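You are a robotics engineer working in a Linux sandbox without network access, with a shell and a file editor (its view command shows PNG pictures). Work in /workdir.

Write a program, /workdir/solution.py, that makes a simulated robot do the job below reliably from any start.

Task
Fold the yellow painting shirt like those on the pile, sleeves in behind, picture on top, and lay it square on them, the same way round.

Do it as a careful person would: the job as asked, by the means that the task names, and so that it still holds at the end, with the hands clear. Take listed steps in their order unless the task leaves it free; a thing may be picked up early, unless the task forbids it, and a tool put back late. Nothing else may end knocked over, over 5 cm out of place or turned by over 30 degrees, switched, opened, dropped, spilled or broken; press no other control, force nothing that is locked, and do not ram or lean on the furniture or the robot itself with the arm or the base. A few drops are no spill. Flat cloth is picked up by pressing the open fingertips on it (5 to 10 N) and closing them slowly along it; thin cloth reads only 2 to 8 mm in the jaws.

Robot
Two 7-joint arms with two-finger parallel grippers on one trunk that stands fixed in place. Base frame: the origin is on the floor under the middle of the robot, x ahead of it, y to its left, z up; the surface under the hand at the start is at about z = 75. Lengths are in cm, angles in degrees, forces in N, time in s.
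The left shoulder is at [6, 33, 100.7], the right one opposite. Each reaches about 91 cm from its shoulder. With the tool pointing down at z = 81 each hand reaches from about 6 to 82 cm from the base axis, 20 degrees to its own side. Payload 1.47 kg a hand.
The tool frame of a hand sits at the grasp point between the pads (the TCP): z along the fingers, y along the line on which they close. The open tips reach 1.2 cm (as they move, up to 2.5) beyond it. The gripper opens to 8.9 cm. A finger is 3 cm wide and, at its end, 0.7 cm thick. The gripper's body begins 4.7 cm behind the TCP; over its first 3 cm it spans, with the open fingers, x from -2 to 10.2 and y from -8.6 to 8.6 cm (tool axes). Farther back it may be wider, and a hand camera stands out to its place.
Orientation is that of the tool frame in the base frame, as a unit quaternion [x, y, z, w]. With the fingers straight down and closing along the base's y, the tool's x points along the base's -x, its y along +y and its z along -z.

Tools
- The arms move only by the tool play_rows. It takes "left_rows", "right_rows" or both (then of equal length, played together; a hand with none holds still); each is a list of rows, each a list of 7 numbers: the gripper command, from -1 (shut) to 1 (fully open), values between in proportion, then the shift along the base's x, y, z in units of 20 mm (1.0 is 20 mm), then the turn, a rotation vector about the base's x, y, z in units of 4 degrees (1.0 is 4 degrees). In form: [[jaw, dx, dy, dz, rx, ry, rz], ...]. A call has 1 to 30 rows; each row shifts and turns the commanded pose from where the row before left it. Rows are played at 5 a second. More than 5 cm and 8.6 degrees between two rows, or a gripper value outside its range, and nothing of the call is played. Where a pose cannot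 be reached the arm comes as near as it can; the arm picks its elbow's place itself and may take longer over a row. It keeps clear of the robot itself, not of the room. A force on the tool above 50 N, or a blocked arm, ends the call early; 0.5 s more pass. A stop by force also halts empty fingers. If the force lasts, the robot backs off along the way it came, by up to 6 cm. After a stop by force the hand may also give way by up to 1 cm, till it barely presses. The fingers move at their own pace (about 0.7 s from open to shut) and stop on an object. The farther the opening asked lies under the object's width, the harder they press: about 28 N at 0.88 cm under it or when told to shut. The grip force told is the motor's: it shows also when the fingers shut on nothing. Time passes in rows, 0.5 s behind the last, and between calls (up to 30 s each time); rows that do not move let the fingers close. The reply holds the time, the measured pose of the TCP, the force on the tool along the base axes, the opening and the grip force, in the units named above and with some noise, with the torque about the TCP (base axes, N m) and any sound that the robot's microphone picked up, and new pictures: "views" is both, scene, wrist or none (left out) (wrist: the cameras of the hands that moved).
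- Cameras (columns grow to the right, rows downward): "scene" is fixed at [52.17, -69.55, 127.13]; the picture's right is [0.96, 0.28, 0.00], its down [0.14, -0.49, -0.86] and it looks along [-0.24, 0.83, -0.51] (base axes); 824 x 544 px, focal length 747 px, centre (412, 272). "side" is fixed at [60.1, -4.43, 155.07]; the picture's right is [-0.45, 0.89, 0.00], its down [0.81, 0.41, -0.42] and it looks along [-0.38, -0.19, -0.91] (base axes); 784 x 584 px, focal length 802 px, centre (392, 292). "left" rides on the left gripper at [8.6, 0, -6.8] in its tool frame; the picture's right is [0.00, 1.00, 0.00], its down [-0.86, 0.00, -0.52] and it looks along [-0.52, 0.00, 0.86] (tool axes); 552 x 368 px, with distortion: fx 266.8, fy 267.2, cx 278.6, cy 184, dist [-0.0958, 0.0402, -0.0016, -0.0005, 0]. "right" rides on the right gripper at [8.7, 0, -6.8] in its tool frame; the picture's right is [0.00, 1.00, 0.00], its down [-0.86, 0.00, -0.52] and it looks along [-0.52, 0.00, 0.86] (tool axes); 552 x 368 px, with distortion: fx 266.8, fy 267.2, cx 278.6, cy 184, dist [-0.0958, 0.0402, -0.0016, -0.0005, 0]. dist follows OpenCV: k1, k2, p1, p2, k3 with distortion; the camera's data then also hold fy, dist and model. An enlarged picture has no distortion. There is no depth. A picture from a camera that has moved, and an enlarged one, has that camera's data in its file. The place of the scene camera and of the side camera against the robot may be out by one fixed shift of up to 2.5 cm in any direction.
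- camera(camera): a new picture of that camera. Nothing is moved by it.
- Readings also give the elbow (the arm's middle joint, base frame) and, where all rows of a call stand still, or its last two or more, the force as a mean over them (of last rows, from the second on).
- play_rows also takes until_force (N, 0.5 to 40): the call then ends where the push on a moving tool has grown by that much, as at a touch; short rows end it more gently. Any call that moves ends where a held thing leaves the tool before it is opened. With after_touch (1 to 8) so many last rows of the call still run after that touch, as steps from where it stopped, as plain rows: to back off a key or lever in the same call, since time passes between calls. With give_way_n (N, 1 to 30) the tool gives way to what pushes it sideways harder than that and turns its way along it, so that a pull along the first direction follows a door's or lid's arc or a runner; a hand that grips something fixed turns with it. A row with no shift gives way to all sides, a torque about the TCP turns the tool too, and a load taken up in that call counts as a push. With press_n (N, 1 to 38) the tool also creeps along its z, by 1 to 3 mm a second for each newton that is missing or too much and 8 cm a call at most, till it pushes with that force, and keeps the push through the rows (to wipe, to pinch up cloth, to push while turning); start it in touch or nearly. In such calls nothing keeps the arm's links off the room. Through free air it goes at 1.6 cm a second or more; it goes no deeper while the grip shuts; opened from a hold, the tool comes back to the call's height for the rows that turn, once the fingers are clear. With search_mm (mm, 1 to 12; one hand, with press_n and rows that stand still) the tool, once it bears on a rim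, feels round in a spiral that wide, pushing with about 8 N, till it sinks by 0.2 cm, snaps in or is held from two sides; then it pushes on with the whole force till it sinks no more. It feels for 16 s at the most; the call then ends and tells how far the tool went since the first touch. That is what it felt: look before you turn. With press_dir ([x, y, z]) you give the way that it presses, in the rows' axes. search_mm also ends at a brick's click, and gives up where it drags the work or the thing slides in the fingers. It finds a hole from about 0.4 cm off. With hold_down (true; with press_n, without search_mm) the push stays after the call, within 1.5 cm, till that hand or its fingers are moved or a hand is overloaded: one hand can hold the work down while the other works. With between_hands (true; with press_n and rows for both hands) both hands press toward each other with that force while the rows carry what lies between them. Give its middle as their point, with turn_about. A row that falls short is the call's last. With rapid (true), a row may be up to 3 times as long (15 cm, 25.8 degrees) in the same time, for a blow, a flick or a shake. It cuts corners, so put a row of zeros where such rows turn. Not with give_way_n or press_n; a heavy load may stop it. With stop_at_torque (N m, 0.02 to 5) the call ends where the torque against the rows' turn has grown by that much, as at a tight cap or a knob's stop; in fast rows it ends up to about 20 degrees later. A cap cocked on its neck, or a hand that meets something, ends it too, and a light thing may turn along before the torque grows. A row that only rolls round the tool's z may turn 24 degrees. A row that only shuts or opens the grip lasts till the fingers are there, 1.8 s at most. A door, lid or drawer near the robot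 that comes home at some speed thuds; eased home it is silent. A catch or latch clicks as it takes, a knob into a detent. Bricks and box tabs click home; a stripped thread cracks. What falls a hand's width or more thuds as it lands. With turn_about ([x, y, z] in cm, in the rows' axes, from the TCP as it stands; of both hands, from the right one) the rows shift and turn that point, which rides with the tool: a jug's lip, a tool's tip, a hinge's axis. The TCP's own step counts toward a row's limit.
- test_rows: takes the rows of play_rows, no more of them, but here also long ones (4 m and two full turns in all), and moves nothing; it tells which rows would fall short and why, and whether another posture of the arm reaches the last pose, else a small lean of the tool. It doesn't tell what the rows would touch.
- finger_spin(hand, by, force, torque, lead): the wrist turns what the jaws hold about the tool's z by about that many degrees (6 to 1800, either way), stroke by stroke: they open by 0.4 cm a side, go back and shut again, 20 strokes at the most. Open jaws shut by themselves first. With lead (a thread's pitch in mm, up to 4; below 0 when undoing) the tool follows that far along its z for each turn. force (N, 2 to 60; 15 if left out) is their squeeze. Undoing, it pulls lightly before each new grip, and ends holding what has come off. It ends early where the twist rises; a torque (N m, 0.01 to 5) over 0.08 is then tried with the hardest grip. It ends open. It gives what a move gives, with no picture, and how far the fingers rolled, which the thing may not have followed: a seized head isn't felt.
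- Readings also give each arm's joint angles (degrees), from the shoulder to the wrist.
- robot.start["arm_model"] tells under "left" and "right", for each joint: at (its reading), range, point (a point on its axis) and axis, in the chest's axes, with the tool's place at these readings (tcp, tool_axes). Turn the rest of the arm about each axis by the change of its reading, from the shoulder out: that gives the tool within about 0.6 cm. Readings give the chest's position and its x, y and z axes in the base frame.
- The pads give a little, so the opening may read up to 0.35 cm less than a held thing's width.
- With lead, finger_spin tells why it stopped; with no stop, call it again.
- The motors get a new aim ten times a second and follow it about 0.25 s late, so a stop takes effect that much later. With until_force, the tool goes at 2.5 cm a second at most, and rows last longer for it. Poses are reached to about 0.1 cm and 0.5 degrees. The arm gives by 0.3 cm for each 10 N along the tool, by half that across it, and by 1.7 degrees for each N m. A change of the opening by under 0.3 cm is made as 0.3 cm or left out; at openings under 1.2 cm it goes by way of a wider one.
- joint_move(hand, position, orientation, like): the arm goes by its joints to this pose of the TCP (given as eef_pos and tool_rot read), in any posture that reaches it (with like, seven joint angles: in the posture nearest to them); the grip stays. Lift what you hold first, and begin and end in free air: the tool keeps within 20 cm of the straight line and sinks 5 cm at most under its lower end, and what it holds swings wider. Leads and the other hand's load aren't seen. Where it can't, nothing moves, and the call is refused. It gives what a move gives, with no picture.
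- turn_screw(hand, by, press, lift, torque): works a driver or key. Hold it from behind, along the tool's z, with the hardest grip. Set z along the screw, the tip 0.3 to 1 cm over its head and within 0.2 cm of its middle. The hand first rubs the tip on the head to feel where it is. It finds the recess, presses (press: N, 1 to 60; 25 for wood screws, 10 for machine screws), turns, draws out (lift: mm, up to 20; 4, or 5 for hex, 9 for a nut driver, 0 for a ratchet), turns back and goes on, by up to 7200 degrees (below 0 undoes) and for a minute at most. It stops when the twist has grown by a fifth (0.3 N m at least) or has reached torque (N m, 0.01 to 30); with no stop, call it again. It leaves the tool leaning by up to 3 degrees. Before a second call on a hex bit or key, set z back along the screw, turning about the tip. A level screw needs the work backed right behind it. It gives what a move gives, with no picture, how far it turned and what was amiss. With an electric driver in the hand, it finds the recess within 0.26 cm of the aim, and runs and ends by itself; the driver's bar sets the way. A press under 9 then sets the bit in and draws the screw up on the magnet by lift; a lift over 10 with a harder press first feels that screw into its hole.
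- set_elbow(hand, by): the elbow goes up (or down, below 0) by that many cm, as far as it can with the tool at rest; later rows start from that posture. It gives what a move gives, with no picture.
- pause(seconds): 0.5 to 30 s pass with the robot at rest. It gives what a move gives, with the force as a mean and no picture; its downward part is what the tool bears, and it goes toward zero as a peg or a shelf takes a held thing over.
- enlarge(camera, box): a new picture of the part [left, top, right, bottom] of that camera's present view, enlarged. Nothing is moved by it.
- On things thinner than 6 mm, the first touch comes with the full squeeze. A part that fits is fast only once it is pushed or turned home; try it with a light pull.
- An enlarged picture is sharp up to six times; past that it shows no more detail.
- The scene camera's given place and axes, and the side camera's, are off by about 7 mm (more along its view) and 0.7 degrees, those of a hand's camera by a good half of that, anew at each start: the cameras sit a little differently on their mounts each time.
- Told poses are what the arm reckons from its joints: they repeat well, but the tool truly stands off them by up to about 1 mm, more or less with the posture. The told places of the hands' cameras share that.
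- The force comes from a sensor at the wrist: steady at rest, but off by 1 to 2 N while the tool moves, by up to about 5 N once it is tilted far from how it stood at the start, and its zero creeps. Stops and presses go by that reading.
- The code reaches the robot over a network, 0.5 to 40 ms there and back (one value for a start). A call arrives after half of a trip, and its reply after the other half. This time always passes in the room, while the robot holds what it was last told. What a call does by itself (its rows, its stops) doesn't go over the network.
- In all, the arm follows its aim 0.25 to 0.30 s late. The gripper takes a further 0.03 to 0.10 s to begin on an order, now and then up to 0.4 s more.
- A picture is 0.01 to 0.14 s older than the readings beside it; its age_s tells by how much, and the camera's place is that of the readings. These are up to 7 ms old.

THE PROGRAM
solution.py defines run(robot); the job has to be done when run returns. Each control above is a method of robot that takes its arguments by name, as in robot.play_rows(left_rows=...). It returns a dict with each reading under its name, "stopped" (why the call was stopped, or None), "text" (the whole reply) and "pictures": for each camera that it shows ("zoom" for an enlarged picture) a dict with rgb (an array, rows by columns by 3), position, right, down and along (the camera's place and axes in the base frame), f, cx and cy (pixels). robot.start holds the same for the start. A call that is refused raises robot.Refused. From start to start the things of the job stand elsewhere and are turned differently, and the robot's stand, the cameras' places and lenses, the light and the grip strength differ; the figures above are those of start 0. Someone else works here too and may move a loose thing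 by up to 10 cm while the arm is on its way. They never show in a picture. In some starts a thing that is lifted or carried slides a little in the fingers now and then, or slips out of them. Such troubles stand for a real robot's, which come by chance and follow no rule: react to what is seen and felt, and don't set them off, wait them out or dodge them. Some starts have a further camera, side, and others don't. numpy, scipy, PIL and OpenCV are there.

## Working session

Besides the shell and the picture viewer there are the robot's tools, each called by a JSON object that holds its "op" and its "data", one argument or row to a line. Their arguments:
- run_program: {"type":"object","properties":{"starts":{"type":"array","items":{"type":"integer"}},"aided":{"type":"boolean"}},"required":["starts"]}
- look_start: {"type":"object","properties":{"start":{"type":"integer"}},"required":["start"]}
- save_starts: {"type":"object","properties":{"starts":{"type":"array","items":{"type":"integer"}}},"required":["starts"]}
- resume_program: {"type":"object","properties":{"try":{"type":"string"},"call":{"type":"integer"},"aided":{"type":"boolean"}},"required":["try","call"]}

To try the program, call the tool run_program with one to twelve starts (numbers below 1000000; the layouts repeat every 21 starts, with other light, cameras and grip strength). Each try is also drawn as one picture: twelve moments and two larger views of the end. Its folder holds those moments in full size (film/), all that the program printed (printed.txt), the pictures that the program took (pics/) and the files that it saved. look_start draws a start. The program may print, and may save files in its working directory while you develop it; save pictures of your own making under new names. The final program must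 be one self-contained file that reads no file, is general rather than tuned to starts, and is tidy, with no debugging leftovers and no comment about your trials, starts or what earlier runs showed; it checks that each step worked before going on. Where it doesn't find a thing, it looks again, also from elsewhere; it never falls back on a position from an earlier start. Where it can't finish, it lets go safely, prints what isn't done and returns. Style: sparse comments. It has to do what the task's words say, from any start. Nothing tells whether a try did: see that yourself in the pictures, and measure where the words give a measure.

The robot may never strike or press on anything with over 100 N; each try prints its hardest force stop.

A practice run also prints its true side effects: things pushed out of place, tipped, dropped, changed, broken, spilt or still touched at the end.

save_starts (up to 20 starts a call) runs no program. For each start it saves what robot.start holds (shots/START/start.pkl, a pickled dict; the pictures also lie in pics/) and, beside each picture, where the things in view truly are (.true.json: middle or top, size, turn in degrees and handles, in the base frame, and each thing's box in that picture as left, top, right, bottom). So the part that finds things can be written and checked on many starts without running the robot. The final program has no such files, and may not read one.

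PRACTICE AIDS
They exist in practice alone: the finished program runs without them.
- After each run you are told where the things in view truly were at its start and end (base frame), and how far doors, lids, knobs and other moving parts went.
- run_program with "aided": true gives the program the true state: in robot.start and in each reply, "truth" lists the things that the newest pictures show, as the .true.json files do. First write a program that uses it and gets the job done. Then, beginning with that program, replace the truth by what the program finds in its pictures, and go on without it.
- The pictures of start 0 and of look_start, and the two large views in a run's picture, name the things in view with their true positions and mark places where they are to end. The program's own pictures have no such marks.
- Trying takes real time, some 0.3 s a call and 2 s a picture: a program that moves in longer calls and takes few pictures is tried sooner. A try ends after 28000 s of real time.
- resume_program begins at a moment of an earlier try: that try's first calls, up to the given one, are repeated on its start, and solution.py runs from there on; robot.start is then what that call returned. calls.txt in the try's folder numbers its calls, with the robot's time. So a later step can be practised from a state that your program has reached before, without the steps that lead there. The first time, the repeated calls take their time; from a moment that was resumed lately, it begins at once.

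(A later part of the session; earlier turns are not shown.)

```bash
cd /workdir; wc -l dev/*.py; cat dev/build.sh; cat dev/core.py
```

```text
    17 dev/col.py
   527 dev/core.py
   346 dev/core_old.py
   481 dev/core_v1.py
   516 dev/core_v2.py
   516 dev/core_v3.py
    18 dev/data.py
    66 dev/dbg.py
    23 dev/e1.py
    34 dev/e2.py
    92 dev/e3.py
    75 dev/f1.py
    97 dev/f2.py
    94 dev/f3.py
    29 dev/f4.py
    25 dev/f5.py
    27 dev/f6.py
    10 dev/fin.py
    59 dev/fj.py
    20 dev/folds.py
    12 dev/g1.py
    28 dev/g2.py
    12 dev/g3.py
    23 dev/g4.py
    14 dev/grid.py
   100 dev/hooks.py
   574 dev/job.py
   484 dev/job_v1.py
   521 dev/job_v2.py
   526 dev/job_v3.py
    41 dev/kin.py
   116 dev/lib.py
     4 dev/main.py
    73 dev/mock.py
    36 dev/mock2.py
   116 dev/oldlib.py
    14 dev/seq.py
    18 dev/sheet.py
     6 dev/show.py
     6 dev/snaps.py
     8 dev/t1.py
    35 dev/t2.py
    10 dev/t3.py
    17 dev/t4.py
    30 dev/t5.py
    25 dev/tab.py
  5921 total
cd /workdir; cat dev/core.py dev/job.py dev/dbg.py dev/hooks.py dev/${1:-main}.py > solution.py
"""Spreads the crumpled shirt face down, folds it and lays it on the pile. Lengths in cm, angles in degrees."""
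import itertools

import cv2
import numpy as np
from scipy.spatial.transform import Rotation

HANDS = ("left", "right")
SIDE = {"left": 1, "right": -1}
OTHER = {"left": "right", "right": "left"}
SHOULDER = {h: np.array([6.0, 33.0 * SIDE[h], 100.7]) for h in HANDS}
WRIST_SPAN = (22.5, 62.5)
FULL_OPEN = 8.9
TIP = 2.45

# In tool axes, from the shut fingertips.
CAMERA_AT = np.array([8.65, 0.0, -9.25])
CAMERA_TILT = 31.1
HAND_CORNERS = np.array([[-2, 7, -7], [-2, -7, -7], [4, 7, -7], [4, -7, -7], [11, 2, -8], [11, -2, -8], [-6, 0, -11]])
HAND_BALLS = np.array([[0, 0, -2.5, 3], [0, 4.5, -7.5, 3], [0, -4.5, -7.5, 3], [8.7, 0, -10, 3], [-4, 0, -13.5, 3],
                       [0, 0, -12.5, 5.5], [0, 0, -20.5, 5.5], [0, 0, -28.5, 6.5]])

TABLE = 75.0
HEM = 31.6
LENGTH = 43.5
CUFF = 9.8
BITE = 3.0
CELL = 0.2
ALLOWED = (0.85, 1.0)


class Trouble(Exception):
    """A step did not work out."""


# ---------------------------------------------------------------- geometry

def unit(v):
    v = np.asarray(v, float)
    return v / max(np.linalg.norm(v), 1e-9)


def heading(deg):
    return np.array([np.cos(np.radians(deg)), np.sin(np.radians(deg))])


def bearing(v):
    return float(np.degrees(np.arctan2(v[1], v[0])))


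def wrap(deg, period=360):
    return (deg + period / 2) % period - period / 2


def dist(a, b):
    return float(np.linalg.norm(np.subtract(a, b)))


def signed_area(polygon):
    x, y = np.asarray(polygon).T
    return float(x @ np.roll(y, -1) - y @ np.roll(x, -1)) / 2


def centroid(polygon):
    m = cv2.moments(np.asarray(polygon, np.float32))
    return np.array([m["m10"], m["m01"]]) / m["m00"]


def depth_in(polygon, point):
    return cv2.pointPolygonTest(np.asarray(polygon, np.float32), (float(point[0]), float(point[1])), True)


def hull(points):
    return cv2.convexHull(np.asarray(points, np.float32))[:, 0].astype(float)


def overlap(a, b):
    return cv2.intersectConvexConvex(np.float32(a), np.float32(b))[0] > 0


class Frame:
    """A place on the table with a size: u points to the collar, v to the left of that."""

    def __init__(self, origin, turn, size=(0, 0)):
        self.origin, self.turn, self.size = np.asarray(origin, float), turn, np.asarray(size, float)
        self.u, self.v = heading(turn), heading(turn + 90)

    def world(self, points):
        return self.origin + np.asarray(points, float) @ [self.u, self.v]

    def local(self, points):
        return (np.asarray(points, float) - self.origin) @ np.transpose([self.u, self.v])

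    def corners(self, margin=0.0):
        return self.world(np.array([(1, 1), (-1, 1), (-1, -1), (1, -1)]) * (self.size / 2 + margin))

    def pushed(self, way, length, turn):
        chord = length * np.sinc(turn / 360) * heading(self.turn + way + turn / 2)
        return Frame(self.origin + chord, self.turn + turn, self.size)


# ---------------------------------------------------------------- arms
# A pose is [x, y, z, az, tx, ty, opening]: the place of the shut fingertips, the bearing of the hand's
# camera side, and the lean by which the fingertips swing away from straight down.

def orientation(az, tx=0.0, ty=0.0):
    return Rotation.from_rotvec([ty, -tx, 0], degrees=True) * Rotation.from_euler("ZX", [az, 180], degrees=True)


def finger_axis(lean):
    size = np.radians(np.linalg.norm(lean))
    return np.r_[unit(lean) * np.sin(size), -np.cos(size)]


def heel(lean):
    """Where the fingertips' middle is when their lower corner stands on the origin."""
    tilt = np.linalg.norm(lean)
    return 1.5 * np.r_[unit(lean) * np.cos(np.radians(tilt)) * min(1, tilt / 40), np.sin(np.radians(tilt))]


def outward(hand, p):
    return bearing(np.asarray(p)[:2] - SHOULDER[hand][:2])


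def radius(hand, p):
    return dist(np.asarray(p)[:2], SHOULDER[hand][:2])


def wrist_of(hand, p, lean):
    z = finger_axis(lean)
    arm = np.asarray(p) - SHOULDER[hand] - 27.15 * z
    return SHOULDER[hand] + arm - 7.6 * unit(arm - z * (arm @ z))


def strain(hand, p, lean):
    """By how much a pose puts the wrist too far from the shoulder, or (below 0) too near."""
    span = dist(wrist_of(hand, p, lean), SHOULDER[hand])
    return span - np.clip(span, *WRIST_SPAN)


def within_reach(hand, pose):
    """The pose, leant as far as the arm needs to get there, with the hand's body clear of the table."""
    pose = pose.copy()
    out = heading(outward(hand, pose))
    now = strain(hand, pose[:3], pose[4:6])
    while now and np.linalg.norm(pose[4:6]) < 75:
        lean = pose[4:6] + np.sign(now) * out
        then = strain(hand, pose[:3], lean)
        if abs(then) >= abs(now):
            break
        pose[4:6], now = lean, then
    pose[2] = max(pose[2], TABLE + 0.7 - orientation(*pose[3:6]).apply(HAND_CORNERS)[:, 2].min())
    return pose


def arm_balls(hand, p, az, lean):
    """Centres and radii of balls that cover hand and forearm."""
    wrist = wrist_of(hand, p, lean)
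    line = wrist - SHOULDER[hand]
    span = min(np.linalg.norm(line), 64.8)
    along = (span ** 2 + 29.8 ** 2 - 35.1 ** 2) / (2 * span)
    up = unit([0, 0, 1] - unit(line) * unit(line)[2])
    elbow = SHOULDER[hand] + unit(line) * along + up * np.sqrt(max(29.8 ** 2 - along ** 2, 0))
    forearm = [np.r_[wrist + (elbow - wrist) * t, 6.5] for t in np.linspace(0, 1, 5)]
    return np.vstack([np.c_[p + orientation(az, *lean).apply(HAND_BALLS[:, :3]), HAND_BALLS[:, 3]], forearm])


def gap(balls, others):
    apart = np.linalg.norm(balls[:, None, :3] - others[:, :3], axis=2)
    return float(np.min(apart - balls[:, 3:] - others[:, 3]))


def each(hands, **fields):
    return {h: dict(fields) for h in hands}


def parked(hand):
    return dict(p=np.r_[SHOULDER[hand][:2] + [32, 12 * SIDE[hand]], TABLE + 34], az=20 * SIDE[hand], lean=(0, 0))


def viewing_pose(hand, target, height):
    """Pose whose camera has the target in the part of its picture that the fingers leave free."""
    az = outward(hand, target)
    for back in np.arange(0, 45, 2.0):
        eye = np.r_[target[:2] - back * heading(az), TABLE + height]
        lean = heading(az) * (CAMERA_TILT - 9.5 + np.degrees(np.arctan2(back, height)))
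        p = eye - orientation(az, *lean).apply(CAMERA_AT)
        if strain(hand, p, lean) <= 0:
            break
    return dict(p=p, az=az, lean=lean, w=FULL_OPEN)


class Arms:
    FIELDS = {"p": slice(0, 3), "xy": slice(0, 2), "z": 2, "az": 3, "lean": slice(4, 6), "w": 6}

    def __init__(self, robot):
        self.robot = robot
        self.reply = robot.start
        self.pose = {}
        for h in HANDS:
            self._read_pose(h)

    def _read_pose(self, hand):
        z = self.rotation(hand).as_matrix()[:, 2]
        lean = unit(z[:2]) * np.degrees(np.arccos(np.clip(-z[2], -1, 1)))
        upright = Rotation.from_rotvec([-lean[1], lean[0], 0], degrees=True) * self.rotation(hand)
        wound = outward(hand, self.tip(hand)) + SIDE[hand] * self.reply[hand + "_joint angles"][6]
        az = wound + wrap(bearing(upright.as_matrix()[:, 0]) - wound)
        opening = 0.0 if self.reply[hand + "_gripper_force"] > 5 else self.reply[hand + "_gripper_width"]
        self.pose[hand] = np.r_[self.tip(hand), az, lean, opening]

    def rotation(self, hand):
        return Rotation.from_quat(self.reply[hand + "_tool_rot"])

    def tip(self, hand):
        return self.reply[hand + "_eef_pos"] + self.rotation(hand).apply([0, 0, TIP])

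    def holds(self, hand):
        return self.pose[hand][6] < 0.1 and self.reply[hand + "_gripper_width"] > 0.08

    def _sample(self, ways, speed, spin):
        hands = [h for h in HANDS if any(h in way for way in ways)]
        now = {h: np.r_[self.tip(h), self.pose[h][3:]] for h in hands}
        track = {h: [] for h in hands}
        for way in ways:
            goal = {h: now[h].copy() for h in hands}
            for h in hands:
                for key, value in way.get(h, {}).items():
                    if key == "by":
                        goal[h][:3] += value
                    else:
                        goal[h][self.FIELDS[key]] = value
            count = way.get("rows", 1)
            if "rows" not in way:
                for h in hands:
                    change = within_reach(h, goal[h]) - within_reach(h, now[h])
                    seconds = max(np.linalg.norm(change[:3]) / way.get("speed", speed), np.linalg.norm(change[3:6]) / spin)
                    count = max(count, int(np.ceil(5 * seconds)))
            for h in hands:
                track[h] += [within_reach(h, now[h] + (goal[h] - now[h]) * (i + 1) / count) for i in range(count)]
            now = goal
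        return track

    def _rows(self, hand, poses, scale):
        p, turn = np.array(self.reply[hand + "_eef_pos"], float), self.rotation(hand)
        rows = []
        for pose in poses:
            shift = pose[:3] - TIP * finger_axis(pose[4:6]) - p
            shift *= min(1, scale * 4.95 / max(1e-6, np.linalg.norm(shift)))
            spin = (orientation(*pose[3:6]) * turn.inv()).as_rotvec(degrees=True)
            spin *= min(1, scale * 8.55 / max(1e-6, np.linalg.norm(spin)))
            jaw = np.clip(2 * pose[6] / FULL_OPEN - 1, -1, 1)
            rows.append([float(v) for v in (jaw, *shift / 2, *spin / 4)])
            p, turn = p + shift, Rotation.from_rotvec(spin, degrees=True) * turn
        return rows

    def move(self, *ways, speed=23.0, **options):
        """Plays waypoints {hand: {field: value}}; tells whether all were played."""
        scale = 2 if options.get("rapid") else 1
        track = self._sample(ways, speed, 39 * scale)
        for first in range(0, len(next(iter(track.values()))), 30):
            part = {h: poses[first:first + 30] for h, poses in track.items()}
            rows = {h + "_rows": self._rows(h, poses, scale) for h, poses in part.items()}
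            self.reply = self.robot.play_rows(**rows, **options)
            for h, poses in part.items():
                self.pose[h] = poses[-1]
                if self.reply["stopped"]:
                    self._read_pose(h)
            if self.reply["stopped"]:
                return False
        return True

    def _straighten(self, hand, pose):
        """Goes to a pose by the joints, in the plain elbow-up posture."""
        out = outward(hand, pose)
        like = [-SIDE[hand] * out, -10, 0, 100, 0, 80, SIDE[hand] * (pose[3] - out)]
        try:
            self.reply = self.robot.joint_move(
                hand=hand, position=(pose[:3] - TIP * finger_axis(pose[4:6])).tolist(),
                orientation=orientation(*pose[3:6]).as_quat().tolist(), like=[float(v) for v in like])
        except self.robot.Refused:
            return
        self._read_pose(hand)

    def fly(self, poses):
        """Brings empty hands to poses through free air."""
        for h in poses:
            joints = self.reply[h + "_joint angles"]
            if max(abs(joints[0]) - 40, abs(joints[2]), abs(joints[4])) > 85:
                self.move({h: parked(h)}, speed=35, rapid=True)
                self._straighten(h, self.pose[h])
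        for _ in range(3):
            if self.move(poses, speed=35, rapid=True) and all(dist(self.tip(h), self.pose[h][:3]) < 1.5 for h in poses):
                return
            for h in poses:
                self._read_pose(h)
            self.move(each(poses, by=[0, 0, 5]), {h: parked(h) for h in poses})
            for h in poses:
                self._straighten(h, self.pose[h])
        raise Trouble("an arm does not get to its place")

    def picture(self, hand, box=None):
        if box is None:
            return self.robot.camera(camera=hand)["pictures"][hand]
        return self.robot.enlarge(camera=hand, box=list(box))["pictures"]["zoom"]


def pinch_options(hand, grip, slack, wall, facing):
    """Poses in which the shut fingertips stand on a grip (spot, way inward), with their cost."""
    spot, inward = grip
    out = outward(hand, spot)
    options = []
    for turn in range(-180, 180, 15):
        az = out + wrap(bearing(inward) + 90 + turn - out)
        if abs(wrap(turn, 180)) > slack or abs(az - out) > 135:
            continue
        for size in (0, -8, 8, -15, 15, -21, 22, 29, 36, 43, 50):
            lean = heading(az) * size
            p = np.r_[spot, TABLE] + heel(lean)
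            if strain(hand, p, lean) or strain(hand, p + [0, 0, 3], lean):
                continue
            balls = arm_balls(hand, p, az, lean)
            if np.max(balls[:, 0] + balls[:, 3]) < wall:
                cost = 0.6 * abs(wrap(turn, 180)) + 0.7 * abs(size) + 0.15 * abs(az - (out if facing is None else facing))
                options.append((cost, {hand: dict(p=p, az=az, lean=lean)}, balls))
    return options


def plan_pinch(grips, slack, wall, facing=None):
    """Cost and poses for {hand: grip}, with the two arms clear of each other."""
    options = [pinch_options(h, grip, slack, wall, facing) for h, grip in grips.items()]
    for choice in sorted(itertools.product(*options), key=lambda choice: sum(option[0] for option in choice)):
        costs, poses, balls = zip(*choice)
        if len(choice) == 1 or gap(*balls) > 1:
            return sum(costs), {**poses[0], **poses[-1]}
    return np.inf, None


# ---------------------------------------------------------------- cameras

def project(pic, points):
    ray = np.asarray(points, float) - pic["position"]
    depth = np.maximum(ray @ pic["along"], 1e-3)
    x, y = np.clip(ray @ pic["right"] / depth, -1.6, 1.6), np.clip(ray @ pic["down"] / depth, -1.6, 1.6)
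    if "dist" in pic:
        k1, k2, p1, p2, k3 = pic["dist"]
        r = x * x + y * y
        x, y = x * k + 2 * p1 * x * y + p2 * (r + 2 * x * x), y * k + p1 * (r + 2 * y * y) + 2 * p2 * x * y
    return np.stack([pic["cx"] + pic["f"] * x, pic["cy"] + pic.get("fy", pic["f"]) * y], -1)


def colour_ratios(rgb):
    log = np.log(cv2.GaussianBlur(rgb.astype(np.float32), (0, 0), 0.8) + 4)
    return log[..., 0] - log[..., 1], log[..., 1] - log[..., 2], log[..., 1]


def disc(cm):
    size = 2 * int(round(cm / CELL)) + 1
    return cv2.getStructuringElement(cv2.MORPH_ELLIPSE, (size, size))


class View:
    """A picture redrawn as a map of a level plane; rows run along x, columns along y."""

    def __init__(self, pic, centre, height, half=50.0):
        self.pic, self.height = pic, height
        self.eye = np.asarray(pic["position"], float)
        self.origin = np.asarray(centre, float)[:2] - half
        steps = np.arange(int(2 * half / CELL)) * CELL
        x, y = np.meshgrid(steps + self.origin[0], steps + self.origin[1], indexing="ij")
        self.xy = np.stack([x, y], -1)
        uv = project(pic, np.dstack([x, y, np.full_like(x, height)])).astype(np.float32)
        red, yellow, light = colour_ratios(pic["rgb"])
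        lit = light > np.percentile(light, 60) - 0.85
        top = lit & (red < np.percentile(red[lit], 15))
        layers = np.dstack([red - np.median(red[top]), yellow - np.median(yellow[top]), lit]).astype(np.float32)
        red, yellow, lit = np.moveaxis(cv2.remap(layers, uv[..., 0], uv[..., 1], cv2.INTER_LINEAR), -1, 0)
        self.cloth = (red + 0.4 * yellow > 0.33) & ((lit > 0.9) | (yellow > 0.4))
        self.seen = (lit > 0.9) | self.cloth
        self.pink = self.cloth & (red > 0.4) & (yellow < 0.2)
        self.table = self.seen & (red - 0.4 * yellow < 0.1) & ~self.cloth

    def cells(self, points):
        return (np.asarray(points) - self.origin)[..., ::-1] / CELL

    def fill(self, polygon):
        mask = np.zeros(self.cloth.shape, np.uint8)
        cv2.fillPoly(mask, [np.round(self.cells(polygon) * 16).astype(np.int32)], 1, shift=4)
        return mask

    def sample(self, layer, points):
        at = self.cells(points).astype(np.float32)
        return cv2.remap(layer, at[..., 0], at[..., 1], cv2.INTER_LINEAR, borderMode=cv2.BORDER_REPLICATE)

    def scale(self, height):
        """How much larger things at another height show in this map."""
        return (self.eye[2] - self.height) / (self.eye[2] - height)

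    def hidden_by(self, polygon, top):
        seen_at = [self.eye[:2] + (polygon - self.eye[:2]) * self.scale(z) for z in (TABLE, top)]
        return self.fill(hull(np.vstack(seen_at))) > 0

    def outlines(self, mask, least=60.0, neck=0.4):
        """Anticlockwise outlines of a mask's patches, largest first."""
        mask = cv2.morphologyEx(mask.astype(np.uint8), cv2.MORPH_OPEN, disc(neck))
        found = cv2.findContours(mask, cv2.RETR_EXTERNAL, cv2.CHAIN_APPROX_NONE)[0]
        found = [c[:, 0, ::-1] * CELL + self.origin for c in found if cv2.contourArea(c) * CELL ** 2 > least]
        return sorted((c if signed_area(c) > 0 else c[::-1] for c in found), key=signed_area, reverse=True)

    def whole(self, outline):
        rim = cv2.dilate(self.fill(outline), disc(1.2)) > cv2.dilate(self.fill(outline), disc(0.6))
        return np.count_nonzero(rim & ~self.seen) * CELL ** 2 < 1.5

    def print_on(self, outline):
        """The points of the shirt's pink picture that show inside an outline."""
        pink = cv2.morphologyEx(self.pink.astype(np.uint8), cv2.MORPH_OPEN, disc(0.4))
        return self.xy[(pink & self.fill(outline)) > 0]

    def block(self, outline, turn, foot):
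        """The frame of a folded garment whose top lies in this map's plane and whose sides go down to foot."""
        axes = Frame(self.eye[:2], turn)
        low, high = axes.local(outline).min(0), axes.local(outline).max(0)
        low, high = np.where(low > 0, low / self.scale(foot), low), np.where(high < 0, high / self.scale(foot), high)
        return Frame(axes.world((low + high) / 2), turn, high - low + CELL)


# ---------------------------------------------------------------- shapes

def side_at(points, u, side, spread=1.5):
    """How far an outline, given in the shirt's frame, reaches to one side at a place along it."""
    return np.max(side * points[abs(points[:, 0] - u) < spread, 1], initial=-99)


def end_at(points, v, end, spread=1.5):
    return end * side_at(points[:, ::-1], v, end, spread)


def fit_shape(view, outline, rim, body, turn=None):
    """Misfits and frames, best first, in which the rim points lie on the outline and the body points inside it."""
    inside = view.fill(outline)
    depth = CELL * (cv2.distanceTransform(inside, cv2.DIST_L2, 5) - cv2.distanceTransform(1 - inside, cv2.DIST_L2, 5))
    model = np.array(rim + body) @ [1, 1j]

    def misfit(poses):
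        at = (poses[:, :2] @ [1, 1j])[:, None] + np.exp(1j * np.radians(poses[:, 2:])) * model
        on, within = np.split(view.sample(depth, np.stack([at.real, at.imag], -1)), [len(rim)], axis=1)
        askew = 0 if turn is None else abs(wrap(poses[:, 2] - turn)) > 35
        return np.sqrt(np.minimum(on ** 2, 25).mean(1)) + 0.5 * np.clip(-within, 0, 5).mean(1) + 5 * askew

    span = int(0.3 * np.ptp(model.imag) / CELL)
    chords = np.roll(outline, -span, 0) - np.roll(outline, span, 0)
    seeds = np.c_[outline, np.degrees(np.arctan2(chords[:, 1], chords[:, 0])) + 90][::span // 4]
    steps = np.array(list(itertools.product(range(-2, 3), repeat=3))) * [1, 1, 60 / span ** 0.75]
    fits = []
    for pose in seeds[np.argsort(misfit(seeds))[:14]]:
        for size in (1.0, 0.5, 0.25, 0.1):
            pose = pose + size * steps[np.argmin(misfit(pose + size * steps))]
        fits.append((misfit(pose[None])[0], Frame(pose[:2], pose[2])))
    return sorted(fits, key=lambda fit: fit[0])


def find_hem(view, outline, expected):
    """The frame on the hem's middle, if the hem lies open; a rough fit will do where it was expected."""
    rim = [(0, v) for v in np.linspace(-14.5, 14.5, 11)] + list(itertools.product(np.linspace(1.5, 17, 6), (HEM / 2, -HEM / 2)))
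    body = list(itertools.product(np.linspace(6, 24, 4), np.linspace(-12, 12, 4)))
    for turn, limit in ((None, 0.5), (expected, 0.5 if expected is None else 1.2)):
        error, hem = fit_shape(view, outline, rim, body, turn)[0]
        if error < limit:
            return hem
    return None


def find_cuffs(view, outline):
    """The upper corners of sleeve ends that lie open, best first."""
    fits = []
    for s in (1, -1):
        rim = [(0, v) for v in np.linspace(-4.2, 4.2, 5)] + [(u, s * (CUFF / 2 + 0.08 * u)) for u in range(1, 12, 2)]
        rim += [(u, -s * (CUFF / 2 + 0.15 * u)) for u in (1, 2, 3)]
        body = list(itertools.product((3, 7, 11, 15), (-3, 0, 3)))
        fits += [(error, cuff.world([0, s * CUFF / 2])) for error, cuff in fit_shape(view, outline, rim, body)]
    return [corner for error, corner in sorted(fits, key=lambda fit: fit[0]) if error < 0.47]


def find_neck(shirt, outline):
    """The point midway between the collar's two corners."""
    points = shirt.local(outline)
    middle = points[points[:, 0] > points[:, 0].max() - 1.5, 1]
    points = points[abs(points[:, 1] - np.clip((middle.min() + middle.max()) / 2, -2, 2)) < 9]
    return shirt.world(np.mean([points[np.argmax(points[:, 0] + 0.25 * s * points[:, 1])] for s in (1, -1)], 0))


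def side_grip(hem, outline, side, inset=2.0):
    """Grip across a side edge, next to the hem's corner."""
    points = hem.local(outline)
    near = points[points[:, 0] < 7]
    u = near[np.argmax(side * near[:, 1] - near[:, 0]), 0] + inset
    return hem.world([u, side * (side_at(points, u, side) - BITE)]), -side * hem.v


def end_grip(shirt, outline, v, end):
    """Grip across the hem's edge (end -1) or the shoulders' edge (end 1)."""
    return shirt.world([end_at(shirt.local(outline), v, end) - end * BITE, v]), -end * shirt.u


def tip_grip(outline, tip):
    inward = unit(outline[np.linalg.norm(outline - tip, axis=1) < 7].mean(0) - tip + 0.01 * (centroid(outline) - tip))
    return tip + BITE * inward, inward


def lies_flat(hem, outline):
    points = hem.local(outline)
    sides = np.array([[side_at(points, u, s, 0.5) for u in range(4, 21, 4)] for s in (1, -1)])
    sleeves = np.array([side_at(points, 32, s, 7) for s in (1, -1)])
    tops = np.array([[end_at(points, s * v, 1) for v in (5, 11)] for s in (1, -1)])
    corners = min(depth_in(outline, hem.world([0, s * HEM / 2])) for s in (1, -1))
    return (corners > -1.6 and np.all(abs(sides - HEM / 2) < 1.3) and np.all(sleeves > HEM / 2 + 2.5)
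            and np.all(abs(tops - [LENGTH, LENGTH - 2.5]) < 2.2) and np.all(abs(tops[0] - tops[1]) < 1.8))


def jut(folded, outline):
    """How far anything stands out from the straight run of a folded shirt's sides and fold."""
    points, (length, width) = folded.local(outline), folded.size / 2 - 2
    along, across = np.linspace(-length, length, 18), np.linspace(-width, width, 14)
    edges = [(along, [side_at(points, u, s, 0.6) for u in along]) for s in (1, -1)]
    edges.append((across, [-end_at(points, v, -1, 0.6) for v in across]))
    return max(np.max(reach - np.polyval(np.polyfit(at, reach, 1), at)) for at, reach in edges)
```

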